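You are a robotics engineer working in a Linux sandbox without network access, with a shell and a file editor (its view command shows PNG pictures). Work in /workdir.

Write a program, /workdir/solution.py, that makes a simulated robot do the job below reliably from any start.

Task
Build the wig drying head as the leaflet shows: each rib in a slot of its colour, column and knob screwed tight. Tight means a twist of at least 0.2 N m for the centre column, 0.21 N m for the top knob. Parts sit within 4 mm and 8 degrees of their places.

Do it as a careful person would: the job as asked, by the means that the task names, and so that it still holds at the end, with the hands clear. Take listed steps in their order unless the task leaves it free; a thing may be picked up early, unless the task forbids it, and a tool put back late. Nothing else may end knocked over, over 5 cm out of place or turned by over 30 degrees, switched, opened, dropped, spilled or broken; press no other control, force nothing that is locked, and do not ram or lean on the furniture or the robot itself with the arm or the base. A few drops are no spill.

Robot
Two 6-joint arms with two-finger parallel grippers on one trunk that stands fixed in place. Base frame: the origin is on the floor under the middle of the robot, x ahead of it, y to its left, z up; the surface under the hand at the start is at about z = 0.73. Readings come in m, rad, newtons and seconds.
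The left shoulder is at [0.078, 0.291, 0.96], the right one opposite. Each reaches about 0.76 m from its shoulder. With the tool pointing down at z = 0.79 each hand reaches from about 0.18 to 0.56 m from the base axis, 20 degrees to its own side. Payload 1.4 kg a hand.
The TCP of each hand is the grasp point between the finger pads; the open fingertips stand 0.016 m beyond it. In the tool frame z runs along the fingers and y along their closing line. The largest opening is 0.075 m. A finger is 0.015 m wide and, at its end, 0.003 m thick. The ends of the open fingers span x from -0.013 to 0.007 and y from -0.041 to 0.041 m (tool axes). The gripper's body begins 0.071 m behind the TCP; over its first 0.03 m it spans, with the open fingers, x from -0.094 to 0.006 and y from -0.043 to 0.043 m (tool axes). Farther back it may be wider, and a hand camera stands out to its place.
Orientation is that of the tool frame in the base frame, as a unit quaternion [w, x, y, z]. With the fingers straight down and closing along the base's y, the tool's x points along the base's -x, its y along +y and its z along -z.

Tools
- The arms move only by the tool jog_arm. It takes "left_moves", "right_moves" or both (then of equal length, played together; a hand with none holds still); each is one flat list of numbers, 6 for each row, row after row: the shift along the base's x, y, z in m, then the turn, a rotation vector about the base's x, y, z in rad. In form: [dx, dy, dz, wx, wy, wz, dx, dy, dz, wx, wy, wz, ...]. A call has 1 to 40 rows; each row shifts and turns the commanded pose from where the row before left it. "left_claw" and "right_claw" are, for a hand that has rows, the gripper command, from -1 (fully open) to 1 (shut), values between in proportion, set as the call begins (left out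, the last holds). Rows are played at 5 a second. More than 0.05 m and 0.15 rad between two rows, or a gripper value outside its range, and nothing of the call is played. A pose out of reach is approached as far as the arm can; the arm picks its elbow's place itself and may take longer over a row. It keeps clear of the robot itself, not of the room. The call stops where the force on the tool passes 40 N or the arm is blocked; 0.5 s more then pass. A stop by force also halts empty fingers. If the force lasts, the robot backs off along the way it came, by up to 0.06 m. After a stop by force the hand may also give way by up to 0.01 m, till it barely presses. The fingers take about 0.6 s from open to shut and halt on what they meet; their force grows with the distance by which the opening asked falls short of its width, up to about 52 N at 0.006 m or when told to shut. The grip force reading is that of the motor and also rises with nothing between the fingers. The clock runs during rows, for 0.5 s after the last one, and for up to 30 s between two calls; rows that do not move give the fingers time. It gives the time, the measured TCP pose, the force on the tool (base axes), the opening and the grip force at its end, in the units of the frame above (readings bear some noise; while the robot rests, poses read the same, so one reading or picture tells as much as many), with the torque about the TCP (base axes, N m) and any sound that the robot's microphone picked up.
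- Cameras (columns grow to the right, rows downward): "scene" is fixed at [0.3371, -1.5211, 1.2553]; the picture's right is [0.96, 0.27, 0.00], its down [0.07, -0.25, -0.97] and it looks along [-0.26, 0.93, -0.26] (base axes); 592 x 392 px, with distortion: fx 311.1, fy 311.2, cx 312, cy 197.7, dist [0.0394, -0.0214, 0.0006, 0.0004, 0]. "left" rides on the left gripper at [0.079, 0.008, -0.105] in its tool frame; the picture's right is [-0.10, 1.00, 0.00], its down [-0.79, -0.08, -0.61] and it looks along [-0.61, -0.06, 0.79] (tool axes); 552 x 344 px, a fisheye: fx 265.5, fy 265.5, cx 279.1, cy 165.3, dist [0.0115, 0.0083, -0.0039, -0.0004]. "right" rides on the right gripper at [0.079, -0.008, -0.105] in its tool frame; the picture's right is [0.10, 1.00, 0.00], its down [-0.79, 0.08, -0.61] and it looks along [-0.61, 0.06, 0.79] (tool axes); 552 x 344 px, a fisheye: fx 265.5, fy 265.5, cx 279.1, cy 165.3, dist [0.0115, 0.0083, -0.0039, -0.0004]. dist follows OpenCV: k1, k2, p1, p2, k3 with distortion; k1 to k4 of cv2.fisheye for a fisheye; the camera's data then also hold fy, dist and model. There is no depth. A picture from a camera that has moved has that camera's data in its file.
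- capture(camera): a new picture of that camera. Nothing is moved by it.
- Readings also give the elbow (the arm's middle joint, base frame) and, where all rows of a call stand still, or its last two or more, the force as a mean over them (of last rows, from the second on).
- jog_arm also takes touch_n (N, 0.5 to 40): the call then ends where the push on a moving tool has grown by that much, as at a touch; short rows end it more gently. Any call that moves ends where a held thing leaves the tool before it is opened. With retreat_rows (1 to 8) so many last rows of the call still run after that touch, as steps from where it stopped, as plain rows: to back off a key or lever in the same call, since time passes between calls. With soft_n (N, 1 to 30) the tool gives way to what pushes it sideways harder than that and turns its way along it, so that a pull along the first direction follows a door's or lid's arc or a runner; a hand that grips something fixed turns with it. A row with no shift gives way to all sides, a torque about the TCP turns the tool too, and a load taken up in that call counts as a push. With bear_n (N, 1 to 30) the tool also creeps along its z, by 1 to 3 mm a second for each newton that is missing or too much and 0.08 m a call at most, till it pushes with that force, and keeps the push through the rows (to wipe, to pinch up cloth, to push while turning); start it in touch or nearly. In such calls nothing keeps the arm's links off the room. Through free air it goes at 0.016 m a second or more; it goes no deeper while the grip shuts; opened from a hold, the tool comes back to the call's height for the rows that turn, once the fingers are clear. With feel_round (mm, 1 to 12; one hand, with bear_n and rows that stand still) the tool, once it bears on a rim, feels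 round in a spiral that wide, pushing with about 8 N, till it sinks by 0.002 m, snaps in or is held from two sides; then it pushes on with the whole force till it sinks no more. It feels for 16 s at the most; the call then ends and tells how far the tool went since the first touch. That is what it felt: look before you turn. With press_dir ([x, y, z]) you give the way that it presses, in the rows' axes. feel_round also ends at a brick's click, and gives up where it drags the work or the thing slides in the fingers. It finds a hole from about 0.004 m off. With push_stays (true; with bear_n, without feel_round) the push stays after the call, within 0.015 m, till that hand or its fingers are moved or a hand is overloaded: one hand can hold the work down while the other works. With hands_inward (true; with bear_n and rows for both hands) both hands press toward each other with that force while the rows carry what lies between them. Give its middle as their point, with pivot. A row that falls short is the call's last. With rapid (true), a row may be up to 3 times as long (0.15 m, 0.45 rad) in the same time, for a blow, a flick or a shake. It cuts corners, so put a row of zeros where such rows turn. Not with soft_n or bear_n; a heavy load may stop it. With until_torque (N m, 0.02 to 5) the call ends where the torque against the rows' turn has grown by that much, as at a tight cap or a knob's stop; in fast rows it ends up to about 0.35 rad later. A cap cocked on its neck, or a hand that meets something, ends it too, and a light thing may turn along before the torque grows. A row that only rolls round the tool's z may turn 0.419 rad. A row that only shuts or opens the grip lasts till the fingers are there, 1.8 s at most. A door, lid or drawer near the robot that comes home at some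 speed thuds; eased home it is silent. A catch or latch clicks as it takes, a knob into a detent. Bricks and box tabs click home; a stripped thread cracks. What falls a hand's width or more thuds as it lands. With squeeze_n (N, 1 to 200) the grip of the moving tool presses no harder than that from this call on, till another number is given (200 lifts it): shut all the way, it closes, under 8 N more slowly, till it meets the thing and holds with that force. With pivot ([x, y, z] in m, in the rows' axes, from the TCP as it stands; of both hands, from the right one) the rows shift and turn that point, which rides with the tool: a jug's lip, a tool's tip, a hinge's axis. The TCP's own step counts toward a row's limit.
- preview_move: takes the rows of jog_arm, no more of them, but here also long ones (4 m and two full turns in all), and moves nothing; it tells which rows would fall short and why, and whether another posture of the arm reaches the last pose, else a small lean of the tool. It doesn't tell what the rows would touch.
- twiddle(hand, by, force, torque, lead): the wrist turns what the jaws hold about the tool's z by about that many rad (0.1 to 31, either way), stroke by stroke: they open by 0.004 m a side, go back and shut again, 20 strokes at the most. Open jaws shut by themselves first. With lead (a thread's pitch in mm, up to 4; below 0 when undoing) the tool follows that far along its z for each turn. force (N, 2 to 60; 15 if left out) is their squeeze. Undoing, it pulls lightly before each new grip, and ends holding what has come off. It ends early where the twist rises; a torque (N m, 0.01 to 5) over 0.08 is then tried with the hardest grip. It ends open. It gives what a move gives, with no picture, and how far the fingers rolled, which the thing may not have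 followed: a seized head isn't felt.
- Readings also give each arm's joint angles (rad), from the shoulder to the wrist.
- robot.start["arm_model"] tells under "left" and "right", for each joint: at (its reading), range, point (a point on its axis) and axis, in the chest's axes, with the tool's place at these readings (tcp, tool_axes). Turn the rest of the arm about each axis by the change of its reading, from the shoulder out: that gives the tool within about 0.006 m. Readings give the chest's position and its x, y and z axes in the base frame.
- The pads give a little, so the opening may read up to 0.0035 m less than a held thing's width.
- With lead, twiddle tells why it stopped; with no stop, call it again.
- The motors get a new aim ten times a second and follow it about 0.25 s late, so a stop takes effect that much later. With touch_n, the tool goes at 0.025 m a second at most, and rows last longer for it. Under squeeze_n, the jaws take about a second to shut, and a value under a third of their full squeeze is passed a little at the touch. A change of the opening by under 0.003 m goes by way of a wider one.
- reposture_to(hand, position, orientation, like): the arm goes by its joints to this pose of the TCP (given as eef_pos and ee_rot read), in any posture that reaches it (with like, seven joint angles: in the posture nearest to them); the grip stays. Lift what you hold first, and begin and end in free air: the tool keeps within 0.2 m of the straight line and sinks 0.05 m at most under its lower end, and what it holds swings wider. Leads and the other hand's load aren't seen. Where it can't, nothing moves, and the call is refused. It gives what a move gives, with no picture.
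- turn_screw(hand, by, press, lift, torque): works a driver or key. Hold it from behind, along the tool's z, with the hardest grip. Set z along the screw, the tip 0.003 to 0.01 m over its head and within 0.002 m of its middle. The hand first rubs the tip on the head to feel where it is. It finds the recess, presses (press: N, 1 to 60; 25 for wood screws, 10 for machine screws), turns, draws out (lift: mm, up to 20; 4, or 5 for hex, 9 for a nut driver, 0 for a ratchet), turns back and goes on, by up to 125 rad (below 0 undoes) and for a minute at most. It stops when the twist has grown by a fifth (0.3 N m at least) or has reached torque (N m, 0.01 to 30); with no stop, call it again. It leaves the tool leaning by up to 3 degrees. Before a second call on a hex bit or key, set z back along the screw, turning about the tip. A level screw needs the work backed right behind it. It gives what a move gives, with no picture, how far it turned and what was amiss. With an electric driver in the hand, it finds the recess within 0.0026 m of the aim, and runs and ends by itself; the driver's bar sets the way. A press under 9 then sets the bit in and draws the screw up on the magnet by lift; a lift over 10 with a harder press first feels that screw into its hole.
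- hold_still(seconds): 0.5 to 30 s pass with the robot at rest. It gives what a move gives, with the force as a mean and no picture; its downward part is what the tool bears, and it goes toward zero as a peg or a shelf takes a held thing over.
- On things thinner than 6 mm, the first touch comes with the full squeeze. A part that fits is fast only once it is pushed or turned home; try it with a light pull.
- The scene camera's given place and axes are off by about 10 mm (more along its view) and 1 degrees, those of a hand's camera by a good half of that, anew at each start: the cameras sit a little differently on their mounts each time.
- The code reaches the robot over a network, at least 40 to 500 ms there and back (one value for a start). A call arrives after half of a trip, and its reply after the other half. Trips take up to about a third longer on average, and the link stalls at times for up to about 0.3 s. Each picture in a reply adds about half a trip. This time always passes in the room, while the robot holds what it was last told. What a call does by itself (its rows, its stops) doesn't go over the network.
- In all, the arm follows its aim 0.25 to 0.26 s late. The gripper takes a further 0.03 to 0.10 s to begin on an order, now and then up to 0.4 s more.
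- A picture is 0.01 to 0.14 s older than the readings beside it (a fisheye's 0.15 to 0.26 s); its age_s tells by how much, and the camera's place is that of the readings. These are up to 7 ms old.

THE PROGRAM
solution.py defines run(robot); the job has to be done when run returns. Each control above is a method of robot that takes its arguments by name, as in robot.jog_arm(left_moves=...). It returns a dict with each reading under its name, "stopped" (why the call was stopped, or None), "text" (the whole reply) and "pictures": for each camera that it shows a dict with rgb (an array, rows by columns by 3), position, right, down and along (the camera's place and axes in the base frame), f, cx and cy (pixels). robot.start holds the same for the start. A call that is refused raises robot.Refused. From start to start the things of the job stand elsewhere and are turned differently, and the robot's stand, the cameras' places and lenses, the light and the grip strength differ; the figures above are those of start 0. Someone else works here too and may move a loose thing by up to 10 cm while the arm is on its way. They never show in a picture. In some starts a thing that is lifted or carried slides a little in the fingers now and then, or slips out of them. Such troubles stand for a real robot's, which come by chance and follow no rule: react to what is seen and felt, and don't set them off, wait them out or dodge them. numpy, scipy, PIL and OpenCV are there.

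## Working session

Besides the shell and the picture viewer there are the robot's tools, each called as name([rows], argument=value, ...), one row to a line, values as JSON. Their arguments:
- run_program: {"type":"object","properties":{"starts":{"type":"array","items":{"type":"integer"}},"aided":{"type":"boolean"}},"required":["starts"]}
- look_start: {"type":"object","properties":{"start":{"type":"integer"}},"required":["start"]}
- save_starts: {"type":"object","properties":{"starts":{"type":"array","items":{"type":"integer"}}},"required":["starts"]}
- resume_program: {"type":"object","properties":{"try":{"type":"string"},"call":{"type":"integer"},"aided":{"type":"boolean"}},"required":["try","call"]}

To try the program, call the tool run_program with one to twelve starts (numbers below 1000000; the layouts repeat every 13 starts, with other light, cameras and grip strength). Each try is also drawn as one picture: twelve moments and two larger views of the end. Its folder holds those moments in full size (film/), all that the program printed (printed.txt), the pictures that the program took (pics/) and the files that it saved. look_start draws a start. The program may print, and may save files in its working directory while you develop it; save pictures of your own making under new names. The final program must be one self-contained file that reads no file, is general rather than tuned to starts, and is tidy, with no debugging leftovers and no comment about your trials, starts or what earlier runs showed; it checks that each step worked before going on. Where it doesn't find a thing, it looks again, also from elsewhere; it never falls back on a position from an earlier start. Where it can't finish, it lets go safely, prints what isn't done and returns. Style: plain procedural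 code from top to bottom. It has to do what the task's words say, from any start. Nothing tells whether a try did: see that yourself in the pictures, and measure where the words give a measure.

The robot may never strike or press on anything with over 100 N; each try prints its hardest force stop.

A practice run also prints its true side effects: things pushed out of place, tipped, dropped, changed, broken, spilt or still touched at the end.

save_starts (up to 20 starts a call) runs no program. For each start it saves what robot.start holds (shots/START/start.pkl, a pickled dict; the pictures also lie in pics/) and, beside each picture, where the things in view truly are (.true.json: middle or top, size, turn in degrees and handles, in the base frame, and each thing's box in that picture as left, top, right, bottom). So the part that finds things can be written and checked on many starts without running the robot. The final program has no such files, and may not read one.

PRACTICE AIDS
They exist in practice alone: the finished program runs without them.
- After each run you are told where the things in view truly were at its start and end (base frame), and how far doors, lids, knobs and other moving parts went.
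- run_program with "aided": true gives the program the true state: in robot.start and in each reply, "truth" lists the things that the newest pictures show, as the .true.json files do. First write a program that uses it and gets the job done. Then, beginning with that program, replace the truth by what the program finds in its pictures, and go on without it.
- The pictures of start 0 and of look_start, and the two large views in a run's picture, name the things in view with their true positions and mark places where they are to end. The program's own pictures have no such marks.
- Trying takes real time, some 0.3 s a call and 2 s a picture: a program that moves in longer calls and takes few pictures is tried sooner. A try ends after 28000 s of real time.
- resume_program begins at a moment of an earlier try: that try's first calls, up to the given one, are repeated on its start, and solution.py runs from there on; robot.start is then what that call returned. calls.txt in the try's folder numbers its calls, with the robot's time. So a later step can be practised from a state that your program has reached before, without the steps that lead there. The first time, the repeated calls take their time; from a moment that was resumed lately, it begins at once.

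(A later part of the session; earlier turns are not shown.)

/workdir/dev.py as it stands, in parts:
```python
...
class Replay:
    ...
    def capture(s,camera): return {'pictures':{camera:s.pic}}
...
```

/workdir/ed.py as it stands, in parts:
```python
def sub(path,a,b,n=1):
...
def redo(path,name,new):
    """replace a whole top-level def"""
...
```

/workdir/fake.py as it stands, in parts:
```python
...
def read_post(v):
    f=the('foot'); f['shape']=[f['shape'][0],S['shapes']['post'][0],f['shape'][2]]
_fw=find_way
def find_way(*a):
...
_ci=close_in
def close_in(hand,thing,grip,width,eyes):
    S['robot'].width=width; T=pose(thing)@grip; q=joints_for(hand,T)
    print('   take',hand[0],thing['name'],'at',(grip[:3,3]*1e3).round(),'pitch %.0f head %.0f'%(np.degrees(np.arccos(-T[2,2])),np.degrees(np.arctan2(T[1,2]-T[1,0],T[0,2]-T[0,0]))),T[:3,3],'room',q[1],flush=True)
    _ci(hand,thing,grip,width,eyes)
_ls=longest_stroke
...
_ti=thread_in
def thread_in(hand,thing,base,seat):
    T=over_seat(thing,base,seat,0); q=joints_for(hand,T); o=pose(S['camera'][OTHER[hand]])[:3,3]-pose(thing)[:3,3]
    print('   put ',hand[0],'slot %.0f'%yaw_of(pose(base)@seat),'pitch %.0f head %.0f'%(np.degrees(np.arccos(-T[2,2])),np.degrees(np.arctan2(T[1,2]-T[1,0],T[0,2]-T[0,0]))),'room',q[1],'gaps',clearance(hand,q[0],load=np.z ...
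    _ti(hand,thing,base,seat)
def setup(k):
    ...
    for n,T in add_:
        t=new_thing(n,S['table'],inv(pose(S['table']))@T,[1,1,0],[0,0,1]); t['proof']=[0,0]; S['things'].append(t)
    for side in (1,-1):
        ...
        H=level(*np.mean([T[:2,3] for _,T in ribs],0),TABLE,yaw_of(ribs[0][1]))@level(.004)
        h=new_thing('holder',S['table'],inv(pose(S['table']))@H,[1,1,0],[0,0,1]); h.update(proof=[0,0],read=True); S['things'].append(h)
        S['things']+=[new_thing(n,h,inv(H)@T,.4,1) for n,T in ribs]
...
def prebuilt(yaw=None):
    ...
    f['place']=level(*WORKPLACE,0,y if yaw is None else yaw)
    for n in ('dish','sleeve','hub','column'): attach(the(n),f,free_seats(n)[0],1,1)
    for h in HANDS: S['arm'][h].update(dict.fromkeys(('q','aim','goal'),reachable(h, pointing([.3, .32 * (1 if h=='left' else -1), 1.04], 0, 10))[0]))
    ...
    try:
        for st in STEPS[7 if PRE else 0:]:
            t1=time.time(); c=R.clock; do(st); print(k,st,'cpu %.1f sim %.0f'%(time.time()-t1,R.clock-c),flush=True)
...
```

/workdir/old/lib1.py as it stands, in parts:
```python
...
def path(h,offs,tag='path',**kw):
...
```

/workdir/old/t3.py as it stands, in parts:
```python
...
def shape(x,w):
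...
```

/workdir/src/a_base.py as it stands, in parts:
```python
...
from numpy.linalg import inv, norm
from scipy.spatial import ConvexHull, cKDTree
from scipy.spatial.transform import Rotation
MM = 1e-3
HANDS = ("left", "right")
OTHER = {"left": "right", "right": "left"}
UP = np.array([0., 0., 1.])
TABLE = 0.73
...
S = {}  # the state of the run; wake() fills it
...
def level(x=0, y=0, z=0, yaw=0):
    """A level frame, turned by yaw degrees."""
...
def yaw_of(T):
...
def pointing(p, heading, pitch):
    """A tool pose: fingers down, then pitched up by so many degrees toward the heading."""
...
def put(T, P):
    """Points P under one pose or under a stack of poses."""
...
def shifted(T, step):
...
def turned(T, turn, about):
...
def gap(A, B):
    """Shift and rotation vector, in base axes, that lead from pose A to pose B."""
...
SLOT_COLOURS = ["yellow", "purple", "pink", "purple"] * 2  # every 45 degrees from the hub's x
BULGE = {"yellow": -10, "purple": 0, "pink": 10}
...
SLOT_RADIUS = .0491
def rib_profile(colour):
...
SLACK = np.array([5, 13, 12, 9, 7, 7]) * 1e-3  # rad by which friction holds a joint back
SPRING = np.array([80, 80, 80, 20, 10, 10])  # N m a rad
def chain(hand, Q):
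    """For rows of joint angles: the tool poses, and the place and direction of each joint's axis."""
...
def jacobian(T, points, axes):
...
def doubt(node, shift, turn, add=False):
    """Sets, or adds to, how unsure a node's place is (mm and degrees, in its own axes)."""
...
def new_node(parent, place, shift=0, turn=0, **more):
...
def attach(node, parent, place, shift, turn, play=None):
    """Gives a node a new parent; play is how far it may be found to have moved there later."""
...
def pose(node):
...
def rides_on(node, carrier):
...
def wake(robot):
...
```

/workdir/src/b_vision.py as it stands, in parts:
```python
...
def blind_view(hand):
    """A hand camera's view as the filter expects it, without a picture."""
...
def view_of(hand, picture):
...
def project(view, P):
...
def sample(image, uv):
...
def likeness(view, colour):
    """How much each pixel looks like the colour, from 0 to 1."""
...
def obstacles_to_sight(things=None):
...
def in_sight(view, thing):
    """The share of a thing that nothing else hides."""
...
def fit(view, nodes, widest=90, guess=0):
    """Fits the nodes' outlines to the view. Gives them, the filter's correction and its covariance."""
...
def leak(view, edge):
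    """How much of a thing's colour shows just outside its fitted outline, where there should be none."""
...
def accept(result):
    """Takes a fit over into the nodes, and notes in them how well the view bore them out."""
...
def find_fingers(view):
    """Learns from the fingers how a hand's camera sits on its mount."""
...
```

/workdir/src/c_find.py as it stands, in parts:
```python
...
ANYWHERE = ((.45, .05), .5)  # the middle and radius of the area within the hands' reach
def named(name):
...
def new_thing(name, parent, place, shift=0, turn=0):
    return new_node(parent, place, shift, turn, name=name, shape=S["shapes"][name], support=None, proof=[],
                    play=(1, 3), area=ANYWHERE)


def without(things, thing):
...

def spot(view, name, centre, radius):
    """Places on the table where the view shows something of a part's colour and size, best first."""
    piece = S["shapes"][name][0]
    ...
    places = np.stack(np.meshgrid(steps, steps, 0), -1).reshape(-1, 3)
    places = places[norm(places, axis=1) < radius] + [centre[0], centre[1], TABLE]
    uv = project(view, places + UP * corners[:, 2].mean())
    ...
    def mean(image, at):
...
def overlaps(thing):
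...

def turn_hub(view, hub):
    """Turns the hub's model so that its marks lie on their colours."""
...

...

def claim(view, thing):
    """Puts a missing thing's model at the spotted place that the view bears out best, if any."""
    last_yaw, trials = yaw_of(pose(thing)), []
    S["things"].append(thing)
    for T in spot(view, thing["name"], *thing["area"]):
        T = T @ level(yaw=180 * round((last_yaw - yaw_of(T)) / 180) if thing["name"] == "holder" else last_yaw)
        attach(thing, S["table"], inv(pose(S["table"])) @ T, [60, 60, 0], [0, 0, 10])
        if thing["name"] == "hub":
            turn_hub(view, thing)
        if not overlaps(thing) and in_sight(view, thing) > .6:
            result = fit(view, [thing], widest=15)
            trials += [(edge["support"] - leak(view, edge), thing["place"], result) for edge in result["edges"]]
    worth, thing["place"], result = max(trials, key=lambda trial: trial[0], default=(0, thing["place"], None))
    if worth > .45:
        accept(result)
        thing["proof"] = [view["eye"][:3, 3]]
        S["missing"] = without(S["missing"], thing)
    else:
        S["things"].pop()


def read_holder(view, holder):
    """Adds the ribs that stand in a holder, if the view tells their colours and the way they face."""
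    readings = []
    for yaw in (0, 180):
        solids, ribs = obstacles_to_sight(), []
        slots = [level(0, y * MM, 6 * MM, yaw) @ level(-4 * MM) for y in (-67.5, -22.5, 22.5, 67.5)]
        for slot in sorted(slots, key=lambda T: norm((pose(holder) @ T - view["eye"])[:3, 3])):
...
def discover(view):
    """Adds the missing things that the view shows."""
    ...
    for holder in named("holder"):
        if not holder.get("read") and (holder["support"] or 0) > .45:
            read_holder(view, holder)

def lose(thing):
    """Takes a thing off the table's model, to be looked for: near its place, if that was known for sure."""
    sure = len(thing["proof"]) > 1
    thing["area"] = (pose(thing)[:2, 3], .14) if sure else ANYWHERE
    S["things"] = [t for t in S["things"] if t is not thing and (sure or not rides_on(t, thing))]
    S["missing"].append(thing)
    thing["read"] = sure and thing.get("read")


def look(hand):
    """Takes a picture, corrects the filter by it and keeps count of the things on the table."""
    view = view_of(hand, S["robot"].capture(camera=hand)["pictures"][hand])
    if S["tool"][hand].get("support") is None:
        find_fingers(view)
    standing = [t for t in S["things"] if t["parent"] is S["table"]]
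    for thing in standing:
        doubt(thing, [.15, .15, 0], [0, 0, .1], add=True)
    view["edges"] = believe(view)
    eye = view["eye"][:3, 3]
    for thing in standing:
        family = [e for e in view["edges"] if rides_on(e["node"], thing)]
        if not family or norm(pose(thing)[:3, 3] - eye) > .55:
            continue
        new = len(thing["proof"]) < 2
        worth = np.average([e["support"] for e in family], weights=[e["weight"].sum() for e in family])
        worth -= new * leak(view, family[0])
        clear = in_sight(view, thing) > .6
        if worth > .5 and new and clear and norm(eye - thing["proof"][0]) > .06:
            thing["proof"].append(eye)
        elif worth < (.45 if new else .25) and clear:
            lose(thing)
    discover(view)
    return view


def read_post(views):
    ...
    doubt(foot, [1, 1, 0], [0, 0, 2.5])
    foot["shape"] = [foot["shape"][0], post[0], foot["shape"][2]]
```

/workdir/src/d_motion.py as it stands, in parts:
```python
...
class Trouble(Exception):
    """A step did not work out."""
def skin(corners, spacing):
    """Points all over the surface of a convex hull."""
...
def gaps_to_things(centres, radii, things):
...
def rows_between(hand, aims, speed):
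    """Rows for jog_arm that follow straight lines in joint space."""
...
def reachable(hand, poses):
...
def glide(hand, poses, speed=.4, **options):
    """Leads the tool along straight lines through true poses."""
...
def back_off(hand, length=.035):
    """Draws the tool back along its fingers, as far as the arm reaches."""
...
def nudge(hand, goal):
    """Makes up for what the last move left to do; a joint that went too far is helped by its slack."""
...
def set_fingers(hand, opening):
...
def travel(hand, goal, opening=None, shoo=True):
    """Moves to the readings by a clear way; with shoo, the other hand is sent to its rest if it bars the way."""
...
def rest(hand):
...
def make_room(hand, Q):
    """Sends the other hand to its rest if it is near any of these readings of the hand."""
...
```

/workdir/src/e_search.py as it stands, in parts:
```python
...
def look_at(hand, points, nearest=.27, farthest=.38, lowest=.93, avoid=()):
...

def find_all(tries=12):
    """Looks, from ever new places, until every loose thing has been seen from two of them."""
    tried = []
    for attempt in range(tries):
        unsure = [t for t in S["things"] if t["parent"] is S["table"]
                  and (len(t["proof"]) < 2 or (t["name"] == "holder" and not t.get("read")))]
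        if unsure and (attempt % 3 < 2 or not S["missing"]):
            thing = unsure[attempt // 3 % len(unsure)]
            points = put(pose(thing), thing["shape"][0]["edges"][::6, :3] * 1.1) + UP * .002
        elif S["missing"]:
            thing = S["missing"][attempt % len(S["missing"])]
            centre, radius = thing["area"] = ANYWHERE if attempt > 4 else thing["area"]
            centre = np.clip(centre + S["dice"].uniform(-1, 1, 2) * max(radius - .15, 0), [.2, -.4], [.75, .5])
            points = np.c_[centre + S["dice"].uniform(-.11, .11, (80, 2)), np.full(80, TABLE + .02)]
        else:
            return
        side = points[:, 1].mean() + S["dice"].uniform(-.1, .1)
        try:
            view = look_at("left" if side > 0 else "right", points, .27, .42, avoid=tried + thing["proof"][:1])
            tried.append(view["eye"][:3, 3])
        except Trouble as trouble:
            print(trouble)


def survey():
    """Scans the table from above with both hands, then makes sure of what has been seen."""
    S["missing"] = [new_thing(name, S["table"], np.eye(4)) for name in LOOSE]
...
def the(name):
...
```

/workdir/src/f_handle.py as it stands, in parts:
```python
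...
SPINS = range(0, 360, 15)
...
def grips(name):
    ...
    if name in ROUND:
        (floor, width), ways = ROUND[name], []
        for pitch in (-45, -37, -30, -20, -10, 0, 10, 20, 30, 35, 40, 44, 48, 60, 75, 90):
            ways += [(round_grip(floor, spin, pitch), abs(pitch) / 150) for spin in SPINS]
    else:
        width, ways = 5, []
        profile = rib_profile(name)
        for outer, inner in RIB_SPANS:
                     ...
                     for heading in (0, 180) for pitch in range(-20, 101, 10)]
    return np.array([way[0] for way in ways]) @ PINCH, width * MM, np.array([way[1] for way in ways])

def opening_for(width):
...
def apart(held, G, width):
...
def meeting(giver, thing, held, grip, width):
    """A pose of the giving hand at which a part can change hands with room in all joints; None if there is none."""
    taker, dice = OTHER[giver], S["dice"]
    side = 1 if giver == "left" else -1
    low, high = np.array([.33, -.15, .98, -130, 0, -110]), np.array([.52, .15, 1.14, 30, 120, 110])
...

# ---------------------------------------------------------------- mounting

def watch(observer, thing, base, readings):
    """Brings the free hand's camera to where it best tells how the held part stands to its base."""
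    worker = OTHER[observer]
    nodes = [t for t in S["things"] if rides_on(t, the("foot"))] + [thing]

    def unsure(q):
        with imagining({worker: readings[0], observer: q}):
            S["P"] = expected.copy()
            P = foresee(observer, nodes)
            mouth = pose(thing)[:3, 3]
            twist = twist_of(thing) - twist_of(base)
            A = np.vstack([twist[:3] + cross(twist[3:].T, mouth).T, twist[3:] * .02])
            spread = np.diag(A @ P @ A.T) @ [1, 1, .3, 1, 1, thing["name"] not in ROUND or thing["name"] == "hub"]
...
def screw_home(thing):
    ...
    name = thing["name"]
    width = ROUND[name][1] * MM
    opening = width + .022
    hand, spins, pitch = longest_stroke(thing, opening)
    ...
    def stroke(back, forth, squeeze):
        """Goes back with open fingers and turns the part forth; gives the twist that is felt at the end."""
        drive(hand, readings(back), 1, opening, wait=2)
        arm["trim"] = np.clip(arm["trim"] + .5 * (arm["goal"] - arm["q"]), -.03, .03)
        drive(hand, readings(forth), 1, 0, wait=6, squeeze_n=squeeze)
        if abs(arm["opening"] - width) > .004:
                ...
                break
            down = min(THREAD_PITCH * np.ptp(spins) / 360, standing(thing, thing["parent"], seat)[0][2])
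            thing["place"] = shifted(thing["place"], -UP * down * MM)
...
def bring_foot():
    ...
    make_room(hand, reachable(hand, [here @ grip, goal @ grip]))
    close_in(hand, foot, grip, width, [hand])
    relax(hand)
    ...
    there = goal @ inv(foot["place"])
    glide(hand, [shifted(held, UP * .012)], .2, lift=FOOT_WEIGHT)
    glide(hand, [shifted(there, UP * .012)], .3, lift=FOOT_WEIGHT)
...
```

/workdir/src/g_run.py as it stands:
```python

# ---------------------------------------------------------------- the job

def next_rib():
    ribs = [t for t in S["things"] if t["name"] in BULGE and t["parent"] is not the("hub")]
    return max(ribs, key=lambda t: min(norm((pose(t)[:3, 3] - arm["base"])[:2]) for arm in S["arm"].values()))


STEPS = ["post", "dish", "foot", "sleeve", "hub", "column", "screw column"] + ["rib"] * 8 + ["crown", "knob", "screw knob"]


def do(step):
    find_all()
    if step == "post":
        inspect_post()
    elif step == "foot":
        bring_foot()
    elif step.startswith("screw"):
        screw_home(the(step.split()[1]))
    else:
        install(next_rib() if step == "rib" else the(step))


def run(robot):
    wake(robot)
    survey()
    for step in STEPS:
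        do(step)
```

```bash
cd /workdir; cp -r src old/src_ctx_$(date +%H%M); python3 - <<'E'
from ed import *
# ---- vision
redo('b','believe','''
def believe(view):
    """Corrects the filter by a view; where things fit badly, tries again with more doubt about them."""
    tool = S["tool"][view["hand"]]
    for thing in S["things"]:
        thing["support"] = None
    result = fit(view, [tool] + S["things"])
    poor = [e["node"] for e in result["edges"]
            if e["support"] < .55 and e["weight"].sum() > 25 and "shape" in e["node"]]
    if poor:
        sure = S["P"].copy()
        doubt(tool, 3, .6, add=True)
        for thing in poor:
            doubt(thing, *thing["play"], add=True)
        again = fit(view, [tool] + S["things"])
        if again["worth"] > result["worth"] + .8:
            result = again
        else:
            S["P"] = sure
    for edge in result["edges"]:
        edge["node"]["support"] = edge["support"]
    unseen = [e for e in result["edges"] if e["support"] <= .3]
    if unseen:
        result = fit(view, [e["node"] for e in result["edges"] if e["support"] > .3])
    accept(result)
    return result["edges"] + unseen


def backing(edges, thing):
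    """How well fitted outlines bear out a thing and all that it carries; None if they show too little of it."""
    family = [e for e in edges if rides_on(e["node"], thing)]
    weights = [e["weight"].sum() for e in family]
    return np.average([e["support"] for e in family], weights=weights) if family else None
''')
# ---- finding
sub('c','''    return new_node(parent, place, shift, turn, name=name, shape=S["shapes"][name], support=None, proof=[],
                    play=(1, 3), area=ANYWHERE)''','''    return new_node(parent, place, shift, turn, name=name, shape=S["shapes"][name], support=None, proof=[],
                    play=(1, 3), area=ANYWHERE, known=False, read=False, seated=False, failed=[])''')
sub('c','''def spot(view, name, centre, radius):
    """Places on the table where the view shows something of a part's colour and size, best first."""''','''def spot(view, name, height, centre, radius):
    """Places at a height where the view shows something of a part's colour and size, best first."""''')
sub('c','[centre[0], centre[1], TABLE]','[centre[0], centre[1], height]')
redo('c','turn_hub','''
def turn_by_marks(view, hub, thing):
    """Turns the hub's model, or that of the thing that carries it, so that the marks lie on their colours."""
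    spots = np.array([(r, y, 12) for r in (43, 50, 57) for y in (-6, 6)]) * MM

    def score(yaw):
        return sum(sample(likeness(view, colour), project(view, put(pose(hub) @ level(yaw=yaw + 45 * k), spots))).sum()
                   for k, colour in enumerate(SLOT_COLOURS))

    thing["place"] = thing["place"] @ level(yaw=max(range(-90, 90, 2), key=score))
''')
redo('c','claim','''
def claim(view, thing):
    """Puts a missing thing's model at the spotted place that the view bears out best, if any."""
    last, trials = thing["place"], []
    family = [thing] + [t for t in S["things"] if t["seated"] and rides_on(t, thing)]
    top = max((t for t in family if t is thing or t["name"] in ("dish", "hub")), key=lambda t: pose(t)[2, 3])
    S["things"].append(thing)
    for T in spot(view, top["name"], TABLE + pose(top)[2, 3] - pose(thing)[2, 3], *thing["area"]):
        yaw = yaw_of(last)
        if thing["name"] == "holder":
            yaw = yaw_of(T) + 180 * round((yaw - yaw_of(T)) / 180)
        attach(thing, S["table"], level(T[0, 3], T[1, 3], 0, yaw), [60, 60, 0], [0, 0, 10])
        if top["name"] == "hub":
            turn_by_marks(view, top, thing)
        if not overlaps(thing) and in_sight(view, thing) > .6:
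            result = fit(view, family, widest=15)
            trials += [(backing(result["edges"], thing) - leak(view, edge), thing["place"], result)
                       for edge in result["edges"] if edge["node"] is top]
    worth, place, result = max(trials, key=lambda trial: trial[0], default=(0, None, None))
    if worth > .45:
        thing.update(place=place, proof=[view["eye"][:3, 3]])
        accept(result)
        S["missing"] = without(S["missing"], thing)
    else:
        thing["place"] = last
        S["things"].pop()
''')
sub('c','if not holder.get("read") and','if not holder["read"] and')
redo('c','lose','''
def lose(thing):
    """Takes a thing off the table's model, to be looked for: near its place, if that was known for sure."""
    if not any(t is thing for t in S["things"]):
        return
    sure = thing["known"]
    S["things"] = [t for t in S["things"] if t is not thing and (sure or not rides_on(t, thing))]
    S["missing"].append(thing)
    thing.update(area=(pose(thing)[:2, 3], .14) if sure else ANYWHERE, proof=[], support=None,
                 read=sure and thing["read"] and thing["name"] == "holder")
''')
redo('c','look','''
def look(hand):
    """Takes a picture, corrects the filter by it and keeps count of the things on the table."""
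    view = view_of(hand, S["robot"].capture(camera=hand)["pictures"][hand])
    if S["tool"][hand].get("support") is None:
        find_fingers(view)
    loose = [t for t in S["things"] if t["parent"] is S["table"]]
    for thing in loose:
        doubt(thing, [.15, .15, 0], [0, 0, .1], add=True)
    view["edges"] = believe(view)
    eye = view["eye"][:3, 3]
    for thing in loose:
        worth = backing(view["edges"], thing)
        if worth is None or norm(pose(thing)[:3, 3] - eye) > .55 or in_sight(view, thing) < .6:
            continue
        new = len(thing["proof"]) < 2
        worth -= new * sum(leak(view, edge) for edge in view["edges"] if edge["node"] is thing)
        if worth < (.45 if new else .25):
            lose(thing)
        elif worth > .5 and new and norm(eye - thing["proof"][0]) > .06:
            thing["proof"].append(eye)
            thing["known"] = True
    discover(view)
    return view
''')
sub('c','''    foot["shape"] = [foot["shape"][0], post[0], foot["shape"][2]]''','''    foot.update(shape=[foot["shape"][0], post[0], foot["shape"][2]], read=True)''')
# ---- motion
redo('d','drive','''
def drive(hand, Q, speed=1, opening=None, push=(0, 0, 0), halts=False, wait=0, **options):
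    """Leads the joints through the readings Q, aiming ahead by their slack and by what a push (N) bends them.

    With halts, the hand stands still for a moment at each; it stands still for wait rows at first."""
    arm = S["arm"][hand]
    rows, aims, last, lead = [np.zeros((wait, 6))], [arm["aim"]], arm["q"], arm["lead"]
    for k, (q, force) in enumerate(zip(Q, np.broadcast_to(push, (len(Q), 3)))):
        lead, before = np.where(np.abs(q - last) > .001, np.sign(q - last) * SLACK, lead), lead
        ahead = lead + arm["trim"] + force @ jacobian(*chain(hand, q[None]))[0, :3] / SPRING
        aims += [aims[-1] + lead - before + (q - last) * .1, q + ahead]
        last = q
        if halts or k == len(Q) - 1:
            rows += [rows_between(hand, aims, speed), np.zeros((int(halts), 6))]
            aims = aims[-1:]
    arm.update(aim=aims[-1], goal=last, lead=lead)
    play(hand, np.vstack(rows), opening, **options, **{"rapid": True} if speed > 1 else {})
''')
redo('d','settle','')
sub('f','lift=FOOT_WEIGHT','push=UP * FOOT_WEIGHT',0)
E
grep -n "^def \|^[A-Z_]* = " src/f_handle.py
```

```text
5:PINCH = level(z=-.009)  # from the point that the fingertips close on to the tool
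6:ROUND = {"dish": (8, 33), "sleeve": (22, 32), "hub": (16, 35.6), "column": (78, 24.7), "crown": (1.5, 67.6),
8:SPINS = range(0, 360, 15)
9:HAND_OVER = 1.2  # the cost of changing hands, on the scale of the costs of cramped poses
13:MOUNTS = {"dish": Mount("foot", 15.9, 82.4, 96, 0, 0), "sleeve": Mount("foot", 33.9, 64.4, 78, 0, 0),
19:def round_grip(floor, spin, pitch):
24:def grips(name):
40:def opening_for(width):
44:def drawn_back(T, length=.045):
48:def standing_cost(hand, poses, opening, aim, least=.0012):
61:def pick_cost(hand, thing, G, width):
66:def place_cost(hand, thing, seats, G, width):
75:def apart(held, G, width):
83:def meeting(giver, thing, held, grip, width):
110:def variety(G, cost, count=14):
119:def choose(thing, seats):
154:def in_view(thing):
158:def close_in(hand, thing, grip, width, eyes):
188:def relax(hand):
196:def let_go(hand, extra=.012):
202:def check_hold(hand, width):
207:def pick(hand, thing, grip):
216:def hand_over(giver, thing, grip):
232:def watch(observer, thing, base, readings):
254:def over_seat(thing, base, seat, height, lean=0, tilt=0, offset=0):
262:def standing(thing, base, seat):
269:def line_up(hand, thing, goal):
293:def leanings(hand, thing, base, seat):
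308:def thread_in(hand, thing, base, seat):
328:def mount(hand, thing, seats):
356:def free_seats(name):
364:def install(thing):
374:THREAD_PITCH = 1.25  # mm
375:STROKE_STEP = 8  # degrees
376:TIGHT = .3  # N m beyond the idle reading: half as much again as is asked for
379:def turning_poses(thing, spins, pitch):
385:def longest_stroke(thing, opening):
402:def screw_home(thing):
454:WORKPLACE = np.array([.315, .035])
455:FOOT_WEIGHT = 13  # newtons
458:def bring_foot():
```

```bash
cd /workdir; python3 - <<'E'
from ed import *
redo('f','choose','''
def shunned(thing, hand, G):
    """A cost for grips that are much like those with which the hand has failed on this part."""
    return sum(.6 * alike(G, grip) for failed, grip in thing["failed"] if failed == hand)


def choose(thing, seats):
    """Plans the hands and grips that take a part to a seat: one (hand, grip) or, with a hand-over, two."""
    name, keeper = thing["name"], keeper_of(thing)
    G, width, liking = grips(name)
    if keeper:
        now = [level(yaw=spin) @ inv(thing["place"]) for spin in (SPINS if name in ROUND else [0])]
        picks = {hand: np.full(len(G) + len(now), np.inf) for hand in HANDS}
        picks[keeper][len(G)] = 0
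        G, liking = np.concatenate([G, now]), np.r_[liking, np.zeros(len(now))]
    else:
        picks = {hand: pick_cost(hand, thing, G, width) + liking / 2 + shunned(thing, hand, G) for hand in HANDS}
    places = {hand: place_cost(hand, thing, seats, G, width) + liking[:, None] for hand in HANDS}
    if name in ROUND and name != "hub":  # a round part may end turned any way
        places = {hand: np.repeat(cost.reshape(-1, len(SPINS)).min(1), len(SPINS))[:, None]
                  for hand, cost in places.items()}
    ease = 0
    if name in BULGE:  # seats that the other ribs can't be taken to in one hand are filled first
        others = [t for t in named(name) if t is not thing and not t["seated"]]
        direct = [(pick_cost(hand, t, G, width)[:, None] + places[hand]).min(0) for t in others for hand in HANDS]
        ease = HAND_OVER + 2 - np.min(direct + [np.full(len(seats), HAND_OVER + 2)], 0)
    places = {hand: cost + ease + np.reshape(shunned(thing, hand, G), (-1, 1)) for hand, cost in places.items()}
    plans = []
    for hand in HANDS:
        total = picks[hand][:, None] + places[hand]
        grip, seat = np.unravel_index(np.argmin(total), total.shape)
        plans.append((total.min(), seat, [(hand, grip)]))
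        then = places[OTHER[hand]]
        takes = np.flatnonzero(then.min(1) < np.inf)
        if picks[hand].min() + then.min() + HAND_OVER < plans[-1][0]:
            for first in variety(G, picks[hand]):
                rooms = apart(G[first], G[takes], width).clip(max=.05)
                plans += [(picks[hand][first] + then[k].min() + HAND_OVER + .04 / room - .8, np.argmin(then[k]),
                           [(hand, first), (OTHER[hand], k)]) for k, room in zip(takes, rooms) if room > .027]
    for cost, seat, steps in sorted(plans)[:30]:
        steps = [(hand, G[k]) for hand, k in steps]
        if cost < np.inf and (len(steps) == 1 or meeting(steps[0][0], thing, steps[0][1], steps[1][1]) is not None):
            return steps, seats[seat]
    raise Trouble(f"no way to take the {name} to its place")
''')
redo('f','variety','''
def alike(G, grip):
    return norm(gap(G, grip) * [1, 1, 1, .03, .03, .03], axis=-1) < .014


def variety(G, cost, count=14):
    """The cheapest grips, leaving out those that are much like a cheaper one."""
    chosen = []
    for k in np.argsort(cost)[:np.sum(cost < np.inf)]:
        if not any(alike(G[other], G[k]) for other in chosen):
            chosen.append(k)
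    return chosen[:count]


def keeper_of(thing):
    return next((hand for hand in HANDS if thing["parent"] is S["tool"][hand]), None)
''')
sub('f','''def meeting(giver, thing, held, grip, width):''','''def meeting(giver, thing, held, grip):''')
sub('f','''    taker, dice = OTHER[giver], S["dice"]
''','''    taker, dice, width = OTHER[giver], S["dice"], width_of(thing["name"])
''')
sub('f','''def grips(name):''','''def width_of(name):
    return (ROUND[name][1] if name in ROUND else 5) * MM


def grips(name):''')
sub('f','''        (floor, width), ways = ROUND[name], []
''','''        floor, ways = ROUND[name][0], []
''')
sub('f','''        width, ways = 5, []
        profile = rib_profile(name)''','''        profile, ways = rib_profile(name), []''')
sub('f','@ PINCH, width * MM, np','@ PINCH, width_of(name), np')
redo('f','close_in','''
def root_of(thing):
    return thing if thing["parent"] is S["table"] else root_of(thing["parent"])


def close_in(hand, thing, grip, width):
    """Brings the open fingers round a part by sight and shuts them."""
    tool, offered = S["tool"][hand], keeper_of(thing)
    planned = pose(thing) @ grip
    travel(hand, reachable(hand, drawn_back(planned))[0], opening_for(width), shoo=not offered)
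    for length in (.02, 0):
        look(hand)
        if offered:
            check_hold(offered)
        if not in_view(thing) or norm(gap(planned, pose(thing) @ grip)[:3]) > .015:
            back_off(hand, .045 - length)
            if not offered and not in_view(thing):
                lose(root_of(thing))
            raise Trouble(f"the {thing['name']} is not where it was")
        goal = drawn_back(pose(thing) @ grip, length)
        glide(hand, [goal], .35)
    for _ in range(2):
        if norm(gap(pose(tool), goal)[:3]) > .0018:
            nudge(hand, goal)
    set_fingers(hand, 0)
    if abs(S["arm"][hand]["opening"] + .001 - width) > .0035:
        set_fingers(hand, opening_for(width))
        back_off(hand, .045)
        raise Trouble(f"the fingers did not close on the {thing['name']}")
    place = inv(pose(tool)) @ pose(thing)
    place[1, 3] = inv(grip)[1, 3]
    attach(thing, tool, place, 1.2, 1.2, play=(5, 7))
    S["held"][hand] = thing
    S["arm"][hand]["width"] = width
''')
redo('f','check_hold','''
def holds(hand):
    return abs(S["arm"][hand]["opening"] + .001 - S["arm"][hand]["width"]) < .0035


def check_hold(hand):
    if not holds(hand):
        raise Trouble(f"the {S['held'][hand]['name']} has slipped from the fingers")
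''')
redo('f','pick','''
def pick(hand, thing, grip):
    make_room(hand, reachable(hand, [pose(thing) @ grip, drawn_back(pose(thing) @ grip)]))
    close_in(hand, thing, grip, width_of(thing["name"]))
    relax(hand)
    glide(hand, [shifted(pose(S["tool"][hand]), UP * .024)], .25)
    check_hold(hand)
''')
redo('f','hand_over','''
def hand_over(giver, thing, grip):
    taker = OTHER[giver]
    place = meeting(giver, thing, inv(thing["place"]), grip)
    if place is None:
        raise Trouble("no place to change hands")
    readings = reachable(giver, place)
    make_room(giver, readings)
    travel(giver, readings[0])
    check_hold(giver)
    close_in(taker, thing, grip, width_of(thing["name"]))
    relax(taker)
    let_go(giver, .016)
    check_hold(taker)
''')
redo('f','over_seat','''
def over_seat(thing, seat, height, x=0, y=0, tilt_x=0, tilt_y=0, yaw=0):
    """The tool pose that holds a part so many mm above and beside its seat, tilted toward x and y by degrees."""
    how = MOUNTS[thing["name"]]
    T = turned(level(yaw=yaw), np.radians([-tilt_y, tilt_x, 0]), UP * how.mouth * MM)
    return pose(the(how.base)) @ seat @ shifted(T, np.array([x, y, height]) * MM) @ inv(thing["place"])
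''')
redo('f','standing','''
def standing(thing, seat):
    """Where a part's mouth is, in mm from its seat, and by how many degrees the part leans there."""
    how = MOUNTS[thing["name"]]
    T = inv(pose(the(how.base)) @ seat) @ pose(thing)
    return put(T, UP * how.mouth * MM) / MM - UP * how.mouth, np.degrees(np.arccos(min(1, T[2, 2])))
''')
redo('f','line_up','''
def sight(hand, thing):
    """Looks with both cameras at the held part and at the head."""
    check_hold(hand)
    foot = the("foot")
    views = [look(OTHER[hand]), look(hand)]
    if max(backing(view["edges"], foot) or 0 for view in views) < .4:
        lose(foot)
        raise Trouble("the foot is not where it was")
    if max(backing(view["edges"], thing) or 0 for view in views) < .4:
        raise Trouble(f"the {thing['name']} is not seen in the fingers")
''')
redo('f','leanings','''
def ways_in(hand, thing, seat):
    """The mirrored or turned forms of a part's way into its seat that the hand has room for, the easiest first."""
    name = thing["name"]
    how, opening = MOUNTS[name], S["arm"][hand]["opening"]
    if name in BULGE:
        way, forms = RIB_WAY, [np.diag([1, y]) for y in (1, -1)]
    elif name == "hub":
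        way, forms = HUB_WAY, [np.diag([x, y]) for x in (1, -1) for y in (1, -1)]
    else:
        way, forms = ROUND_WAY, [level(yaw=yaw)[:2, :2] for yaw in range(0, 360, 90)]
    way = np.vstack([np.r_[how.free - how.touch + 7, way[0][1:]], way]) + how.touch * np.eye(9)[0]
    ways = np.array([way @ block_diag(1, form, form, 1, form, 1) for form in forms])
    poses = np.array([[over_seat(thing, seat, *row[:6]) for row in way[::-1]] for way in ways])
    cost = standing_cost(hand, poses, opening, [thing], least=.0005)
    if name in BULGE:  # a rib's top leans away from its neighbours if it can
        edges = thing["shape"][0]["edges"]
        top = put(poses[:, -2] @ thing["place"], edges[edges[:, 2] > .05, :3])
        cost += .01 / (gaps_to_things(top, np.zeros(top.shape[1]), [t for t in S["things"] if t["seated"]]) + .002)
    if cost.min() == np.inf:
        raise Trouble(f"no room to start the {name}")
    return ways[np.argsort(cost)][:np.sum(cost < np.inf)]


def follow(hand, thing, seat, way, speed):
    axes = (pose(the(MOUNTS[thing["name"]].base)) @ seat)[:3, :3]
    Q = reachable(hand, [over_seat(thing, seat, *row[:6]) for row in way])
    drive(hand, Q, speed, push=(way[:, 6:] * [1, 1, -1]) @ axes.T, halts=True)


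def sits(thing, seat):
    off, lean = standing(thing, seat)
    return norm(off[:2]) < 3.5 and abs(off[2] - MOUNTS[thing["name"]].rest) < 3 and lean < 5


def push_home(hand, thing, seat):
    """Slides a part that has started down its seat, and rocks it if it sticks. Tells whether it has arrived."""
    how, stuck = MOUNTS[thing["name"]], 0
    height = standing(thing, seat)[0][2]
    while stuck < 3 and height < how.touch - 1 - stuck:
        goal = max(how.rest - 2, height - (10 if stuck or height > how.touch - 6 else 100))
        if stuck:
            way = [(goal, 0, 0, x * stuck, y * stuck, 2 * x * y * stuck, 0, 0, 4 + stuck)
                   for x, y in ((1, 1), (-1, 1), (-1, -1), (1, -1), (0, 0))]
            follow(hand, thing, seat, np.array(way), .15)
        else:
            glide(hand, [over_seat(thing, seat, goal)], .25, push=-3 * UP)
        check_hold(hand)
        if standing(thing, seat)[0][2] < how.rest + 3:
            look(OTHER[hand])
            if sits(thing, seat):
                return True
        height, before = standing(thing, seat)[0][2], height
        stuck += height > before - 3
    return False


def lift_out(hand, thing, seat):
    relax(hand)
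    rise = MOUNTS[thing["name"]].free + 6 - standing(thing, seat)[0][2]
    glide(hand, [shifted(pose(S["tool"][hand]), UP * np.clip(rise, 1, 110) * MM)], .3)
''')
redo('f','thread_in','''
def thread_in(hand, thing, seat):
    """Brings the held part into its seat; after a miss it comes from another side, and then aims a little off."""
    ways = ways_in(hand, thing, seat)
    for attempt in range(6):
        way = ways[attempt % len(ways)].copy()
        way[:, [1, 2, 5]] += S["dice"].normal(0, [1, 1, 1.5]) * (attempt > 1)
        glide(hand, [over_seat(thing, seat, *way[0, :6])])
        sight(hand, thing)
        try:
            follow(hand, thing, seat, way, .12)
            if push_home(hand, thing, seat):
                return
        except Trouble as trouble:
            print(trouble)
            check_hold(hand)
        lift_out(hand, thing, seat)
    raise Trouble(f"the {thing['name']} does not go in")


def check_seat(eye, thing, seat):
    """Makes sure by sight that a part which has been let go sits in its seat."""
    points = put(pose(thing), thing["shape"][0]["edges"][::4, :3]) + UP * MM
    places = [look(eye)["eye"][:3, 3]]
    while len(places) < 3 and not (in_view(thing) and sits(thing, seat)):
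        doubt(thing, 1.5, 2, add=True)
        places.append(look_at(eye, points, .22, .32, TABLE + .12, places)["eye"][:3, 3])
    if not in_view(thing):
        write_off(thing)
    if not in_view(thing) or not sits(thing, seat):
        raise Trouble(f"the {thing['name']} does not sit in its place")
    attach(thing, thing["parent"], shifted(seat, UP * MOUNTS[thing["name"]].rest * MM), .4, 1, play=(.3, 1))
    thing["seated"] = True
''')
redo('f','mount','''
def mount(hand, thing, seat):
    name = thing["name"]
    how = MOUNTS[name]
    seats = [seat @ level(yaw=spin) for spin in SPINS] if name in ROUND and name != "hub" else [seat]
    cost = place_cost(hand, thing, seats, inv(thing["place"])[None], width_of(name))[0]
    if cost.min() == np.inf:
        raise Trouble(f"the {name} cannot be mounted as it is held")
    seat = seats[np.argmin(cost)]
    readings = reachable(hand, [over_seat(thing, seat, h) for h in (how.touch + 6, how.free + 15, 0)]
                         + [drawn_back(over_seat(thing, seat, 0), .035)])
    make_room(hand, readings)
    travel(hand, readings[1])
    check_hold(hand)
    watch(OTHER[hand], thing, the(how.base), readings)
    sight(hand, thing)
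    thread_in(hand, thing, seat)
    relax(hand)
    attach(thing, the(how.base), shifted(seat, UP * how.rest * MM), 1, 1.5, play=(2, 3))
    let_go(hand)
    check_seat(OTHER[hand], thing, seat)
''')
redo('f','free_seats','''
def free_seats(name):
    if name not in BULGE:
        return [level(z=MOUNTS[name].seat * MM, yaw=yaw) for yaw in ((0, 180) if name == "hub" else (0,))]
    seats = [level(yaw=45 * k) @ level(SLOT_RADIUS) for k, colour in enumerate(SLOT_COLOURS) if colour == name]
    return [T for T in seats if not any(t["seated"] and norm((t["place"] - T)[:2, 3]) < .015 for t in named(name))]
''')
redo('f','install','''
def install(thing):
    """Takes a part from where it is, be that in a hand, to its seat."""
    plan, seat = choose(thing, free_seats(thing["name"]))
    step = plan[0]
    try:
        if not keeper_of(thing):
            pick(step[0], thing, step[1])
        step = plan[-1]
        if len(plan) > 1:
            hand_over(plan[0][0], thing, step[1])
        mount(step[0], thing, seat)
    except Trouble:
        thing["failed"].append(step)
        raise
''')
sub('f','''# ---------------------------------------------------------------- mounting
''','''# ---------------------------------------------------------------- mounting
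# Ways into a seat, in its axes. A row holds the height above the first touch and the offset in x and y (mm), the tilt
# toward x and y and the yaw (degrees), and the push along x, along y and downward (N). The part comes down tilted
# and set off, so that its low side dips in; that side is drawn against its stop, and then the part is set upright.

ROUND_WAY = [(-1.5, 2.5, 0, 7.5, 0, 0, 0, 0, 0), (-1.5, 2.5, 0, 7.5, 0, 0, 0, 0, 2.5),
             (-3, -2.5, 0, 7.5, 0, 0, -1.7, 0, 2.7), (-6, -1, 0, 0, 0, 0, -.5, 0, 3)]
HUB_WAY = [(14, 2.5, 0, 7, 0, 0, 0, 0, 0), (14, 2.5, 0, 7, 0, 0, 0, 0, 1.5),  # over the stud, then over the post
           (11, -2, 0, 7, 0, 0, -1.6, 0, 1.5), (6, 0, 2.5, 2, 6, 0, 0, 0, 0), (-1, .5, 2.5, 2, 6, 0, 0, 0, 1.5),
           (-2, -1, -2, 2, 6, 2.5, -.6, -1.7, 2), (-4, 0, -1, 1, 3, -2.5, 0, -1, 2.5), (-7, 0, 0, 0, 0, 1, 0, 0, 2.5)]
RIB_WAY = [(0, -3, -3.5, 5, 6, 0, 0, 0, 0), (0, -3, -3.5, 5, 6, 0, 0, 0, 2.5), (-1, -3, 2, 5, 6, 0, 0, 1.7, 2.5),
           (-3, 2, 1, 5, 3, 2, 1.2, 1, 2.7), (-5, 1, 0, 2, 1, -2, .6, .3, 3), (-7, 0, 0, 0, 0, 0, 0, 0, 3)]

''')
sub('a','from scipy.spatial import ConvexHull','from scipy.linalg import block_diag\nfrom scipy.spatial import ConvexHull')
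# ---- screwing
sub('f','''        drive(hand, readings(back), 1, opening, wait=2)''','''        drive(hand, readings(back), 2, opening, wait=2)''')
sub('f','''        drive(hand, readings(forth), 1, 0, wait=6, squeeze_n=squeeze)''','''        drive(hand, readings(forth), len(forth) / 16 + .3, 0, wait=6, squeeze_n=squeeze)''')
sub('f','standing(thing, thing["parent"], seat)','standing(thing, seat)')
sub('f','''    width = ROUND[name][1] * MM
''','''    width = width_of(name)
''')
sub('f','close_in(hand, foot, grip, width, [hand])','close_in(hand, foot, grip, width)')
E
python3 - <<'E'
import sys; sys.path.insert(0,'/workdir')
from ed import *
redo('f','bring_foot','''
def workplace(foot):
    """The spot near WORKPLACE that the foot and its dish are best carried to, past all else on the table."""
    others = [t for t in S["things"] if not rides_on(t, foot)]
    rim = skin(S["shapes"]["dish"][0]["corners"], .015) + UP * .012

    def cost(spot):
        centres = np.linspace(pose(foot)[:3, 3], np.r_[spot, TABLE], 12)[2:, None] + rim
        return norm(spot - WORKPLACE) + 5 * max(0, .012 - gaps_to_things(centres, np.zeros(len(rim)), others).min())

    return min((WORKPLACE + [x, y] for x in (0, .02, .04) for y in (0, .02, -.02, .04, -.04, -.06)), key=cost)


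def bring_foot():
    """Carries the foot, just clear of the table, to where both hands reach over the finished head."""
    foot = the("foot")
    here, spot = pose(foot), workplace(foot)
    if norm(here[:2, 3] - spot) < .015:
        return
    bearing = np.degrees(np.arctan2(*(spot - S["arm"]["left"]["base"][:2])[::-1]))
    goal = level(*spot, TABLE, yaw_of(here) + (bearing - yaw_of(here)) % 45 - 22.5)
    headings, pitches = (v.ravel() for v in np.meshgrid(range(0, 360, 90), range(0, 51, 5)))
    G = np.array([pointing([0, 0, .075], heading, pitch) @ PINCH for heading, pitch in zip(headings, pitches)])
    costs = {}
    for hand in HANDS:
        costs[hand] = standing_cost(hand, np.stack([here @ G, drawn_back(here @ G)], 1), .03, []) + pitches / 60
        costs[hand] += standing_cost(hand, np.stack([goal @ G, drawn_back(goal @ G)], 1), .03, [foot])
    hand = min(HANDS, key=lambda h: costs[h].min())
    if costs[hand].min() == np.inf:
        raise Trouble("no way to carry the foot")
    best = np.argmin(costs[hand])
    make_room(hand, reachable(hand, [here @ G[best], goal @ G[best]]))
    close_in(hand, foot, G[best], .009 if headings[best] % 180 else .014)
    try:
        relax(hand)
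        there = goal @ inv(foot["place"])
        glide(hand, [shifted(pose(S["tool"][hand]), UP * .012)], .2, push=UP * FOOT_WEIGHT)
        glide(hand, [shifted(there, UP * .012)], .3, push=UP * FOOT_WEIGHT)
        glide(hand, [there], .2)
        relax(hand)
    finally:
        T = pose(foot)
        attach(foot, S["table"], level(T[0, 3], T[1, 3], 0, yaw_of(T)), [4, 4, 0], [0, 0, 2])
        let_go(hand, .016)
    if (backing(look(hand)["edges"], foot) or 0) < .4:
        lose(foot)
    if norm(pose(the("foot"))[:2, 3] - spot) > .025:
        raise Trouble("the foot has not arrived")
''')
redo('e','find_all','''
def find_all(tries=12):
    """Looks, from ever new places, until every loose thing has been seen from two of them."""
    tried = []
    for attempt in range(tries):
        unsure = [t for t in S["things"] if t["parent"] is S["table"]
                  and (len(t["proof"]) < 2 or (t["name"] == "holder" and not t["read"]))]
        if unsure and (attempt % 3 < 2 or not S["missing"]):
            thing = unsure[attempt // 3 % len(unsure)]
            points = put(pose(thing), thing["shape"][0]["edges"][::6, :3] * 1.1) + UP * .002
        elif S["missing"]:
            thing = S["missing"][attempt % len(S["missing"])]
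            centre, radius = thing["area"] = ANYWHERE if attempt > 4 else thing["area"]
            centre = np.clip(centre + S["dice"].uniform(-1, 1, 2) * max(radius - .15, 0), [.2, -.4], [.75, .5])
            points = np.c_[centre + S["dice"].uniform(-.11, .11, (80, 2)), np.full(80, TABLE + .02)]
        else:
            return
        hand = "left" if points[:, 1].mean() + S["dice"].uniform(-.1, .1) > 0 else "right"
        if S["held"][hand] is not None:
            hand = OTHER[hand]
        try:
            view = look_at(hand, points, .27, .42, avoid=tried + thing["proof"][:1])
            tried.append(view["eye"][:3, 3])
        except Trouble as trouble:
            print(trouble)
''')
redo('e','inspect_post','''
def write_off(thing):
    """Notes that a part has fallen somewhere near where it was last."""
    T = pose(thing)
    attach(thing, S["table"], level(T[0, 3], T[1, 3], 0, yaw_of(T)), 0, 0)
    lose(thing)
    thing.update(area=(T[:2, 3], .25), failed=[])


def inspect_post():
    foot, views = the("foot"), []
    points = put(pose(foot), [(x, y, z) for x in (-.012, .012) for y in (-.012, .012) for z in (.04, .07, .1)])
    for hand in HANDS:
        hand = hand if S["held"][hand] is None else OTHER[hand]
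        views.append(look_at(hand, points, .19, .25, TABLE + .1, [view["eye"][:3, 3] for view in views]))
        views[-1]["solids"] = obstacles_to_sight(without(S["things"], foot))
        if (backing(views[-1]["edges"], foot) or 0) < .4:
            lose(foot)
            raise Trouble("the foot is not where it was")
    read_post(views)
''')
open('/workdir/src/g_run.py','w').write('''

# ---------------------------------------------------------------- the job

STEPS = ["dish", "foot", "sleeve", "hub", "column", "screw column"] + ["rib"] * 8 + ["crown", "knob", "screw knob"]


def next_rib():
    """The rib that is in a hand, or else the one that stands farthest from the shoulders."""
    ribs = [t for t in S["things"] if t["name"] in BULGE and not t["seated"]]
    if not ribs:
        raise Trouble("a rib is not to be found")
    return max(ribs, key=lambda t: bool(keeper_of(t)) + min(norm((pose(t)[:3, 3] - arm["base"])[:2])
                                                            for arm in S["arm"].values()))


def do(step):
    find_all()
    if not the("foot")["read"] and not any(hub["seated"] for hub in named("hub")):
        inspect_post()
    if step == "foot":
        bring_foot()
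    elif step.startswith("screw"):
        screw_home(the(step.split()[1]))
    else:
        install(next_rib() if step == "rib" else the(step))


def take_stock():
    """After a trouble: notes what has left the fingers, and clears the view if something is to be looked for."""
    for hand, thing in S["held"].items():
        if thing is not None and keeper_of(thing) != hand:
            let_go(hand, .016)
        elif thing is not None and holds(hand):
            doubt(thing, 3, 5, add=True)
        elif thing is not None:
            S["held"][hand] = None
            write_off(thing)
    for hand, thing in S["held"].items():
        if thing is not None and S["missing"]:
            rest(hand)


def persist(step):
    for _ in range(7):
        try:
            return do(step)
        except Trouble as trouble:
            print(trouble)
        with suppress(Trouble):
            take_stock()
    raise Trouble(f"giving up at the step '{step}'")


def run(robot):
    wake(robot)
    survey()
    for step in STEPS:
        persist(step)
    for hand in HANDS:
        rest(hand)
''')
sub('./fake.py','''def look(hand):
    S['robot'].looks+=1
    for t in S['things']: t['support']=1
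    S['P']=S['P']*.3
    return blind_view(hand)''','''def look(hand):
    S['robot'].looks+=1
    for t in S['things']: t['support']=1
    S['P']=S['P']*.3
    return dict(blind_view(hand),edges=[dict(node=t,weight=np.ones(1),support=1) for t in S['things']])''')
sub('./fake.py',"f['shape'][2]]\n","f['shape'][2]]; f['read']=True\n")
sub('./fake.py','def close_in(hand,thing,grip,width,eyes)','def close_in(hand,thing,grip,width)')
sub('./fake.py','_ci(hand,thing,grip,width,eyes)','_ci(hand,thing,grip,width)')
sub('./fake.py','''def thread_in(hand,thing,base,seat):
    T=over_seat(thing,base,seat,0);''','''def thread_in(hand,thing,seat):
    base=the(MOUNTS[thing['name']].base); print('   ways',len(ways_in(hand,thing,seat)))
    T=over_seat(thing,seat,0);''')
sub('./fake.py','_ti(hand,thing,base,seat)','_ti(hand,thing,seat)')
sub('./fake.py',"attach(the(n),f,free_seats(n)[0],1,1)","attach(the(n),f,free_seats(n)[0],1,1); the(n)['seated']=True")
sub('./fake.py','STEPS[7 if PRE','STEPS[6 if PRE')
sub('./fake.py',"t['proof']=[0,0];","t.update(proof=[0,0],known=True);")
sub('./fake.py',"h.update(proof=[0,0],read=True)","h.update(proof=[0,0],read=True,known=True)")
E
cd /workdir; (python3 fake.py 9 > /tmp/f9.txt 2>&1 &) ; python3 fake.py 1 > /tmp/f1.txt 2>&1; sleep 5; grep -v "^   take\|^   put\|  way " /tmp/f1.txt | tr '\n' ';' | cut -c1-1500; echo; grep -v "^   take\|^   put\|  way " /tmp/f9.txt | tr '\n' ';' | cut -c1-1500
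```

```text
   ways 4;1 dish cpu 10.9 sim 42;1 foot cpu 1.4 sim 23;   ways 4;1 sleeve cpu 6.4 sim 27;   ways 4;1 hub cpu 9.5 sim 38;   ways 4;1 column cpu 7.5 sim 27;   stroke left [  72 -144] 0;Traceback (most recent call last):;  File "/workdir/fake.py", line 74, in <module>;    t1=time.time(); c=R.clock; do(st); print(k,st,'cpu %.1f sim %.0f'%(time.time()-t1,R.clock-c),flush=True);                               ~~^^^^;  File "/workdir/src/g_run.py", line 24, in do;    screw_home(the(step.split()[1]));    ~~~~~~~~~~^^^^^^^^^^^^^^^^^^^^^^;  File "/workdir/src/f_handle.py", line 524, in screw_home;    if stroke(spins[::-1] if k else spins[:1], spins, .27 / width * 2) > idle + .12:;       ~~~~~~^^^^^^^^^^^^^^^^^^^^^^^^^^^^^^^^^^^^^^^^^^^^^^^^^^^^^^^^^;  File "/workdir/src/f_handle.py", line 510, in stroke;    drive(hand, readings(forth), len(forth) / 16 + .3, 0, wait=6, squeeze_n=squeeze);    ~~~~~^^^^^^^^^^^^^^^^^^^^^^^^^^^^^^^^^^^^^^^^^^^^^^^^^^^^^^^^^^^^^^^^^^^^^^^^^^^;  File "/workdir/src/d_motion.py", line 159, in drive;    play(hand, np.vstack(rows), opening, **options, **{"rapid": True} if speed > 1 else {});    ~~~~^^^^^^^^^^^^^^^^^^^^^^^^^^^^^^^^^^^^^^^^^^^^^^^^^^^^^^^^^^^^^^^^^^^^^^^^^^^^^^^^^^^;  File "/workdir/src/d_motion.py", line 137, in play;    reply = S["robot"].jog_arm(**{hand + "_moves": rows[first:first + 40].ravel().tolist()}, **options);  File "/workdir/fake.py", line 14, in jog_arm;    assert norm(rows[:,:3],axis=1).max()<=.05 and norm(rows[:,3:],axis=1).max()<=.15

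   ways 4;9 dish cpu 12.9 sim 40;9 foot cpu 1.4 sim 22;   ways 4;9 sleeve cpu 7.6 sim 29;   ways 4;9 hub cpu 9.6 sim 38;   ways 4;9 column cpu 8.8 sim 28;   stroke left [  72 -144] 0;Traceback (most recent call last):;  File "/workdir/fake.py", line 74, in <module>;    t1=time.time(); c=R.clock; do(st); print(k,st,'cpu %.1f sim %.0f'%(time.time()-t1,R.clock-c),flush=True);                               ~~^^^^;  File "/workdir/src/g_run.py", line 24, in do;    screw_home(the(step.split()[1]));    ~~~~~~~~~~^^^^^^^^^^^^^^^^^^^^^^;  File "/workdir/src/f_handle.py", line 524, in screw_home;    if stroke(spins[::-1] if k else spins[:1], spins, .27 / width * 2) > idle + .12:;       ~~~~~~^^^^^^^^^^^^^^^^^^^^^^^^^^^^^^^^^^^^^^^^^^^^^^^^^^^^^^^^^;  File "/workdir/src/f_handle.py", line 510, in stroke;    drive(hand, readings(forth), len(forth) / 16 + .3, 0, wait=6, squeeze_n=squeeze);    ~~~~~^^^^^^^^^^^^^^^^^^^^^^^^^^^^^^^^^^^^^^^^^^^^^^^^^^^^^^^^^^^^^^^^^^^^^^^^^^^;  File "/workdir/src/d_motion.py", line 159, in drive;    play(hand, np.vstack(rows), opening, **options, **{"rapid": True} if speed > 1 else {});    ~~~~^^^^^^^^^^^^^^^^^^^^^^^^^^^^^^^^^^^^^^^^^^^^^^^^^^^^^^^^^^^^^^^^^^^^^^^^^^^^^^^^^^^;  File "/workdir/src/d_motion.py", line 137, in play;    reply = S["robot"].jog_arm(**{hand + "_moves": rows[first:first + 40].ravel().tolist()}, **options);  File "/workdir/fake.py", line 14, in jog_arm;    assert norm(rows[:,:3],axis=1).max()<=.05 and norm(rows[:,3:],axis=1).max()<=.15
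```

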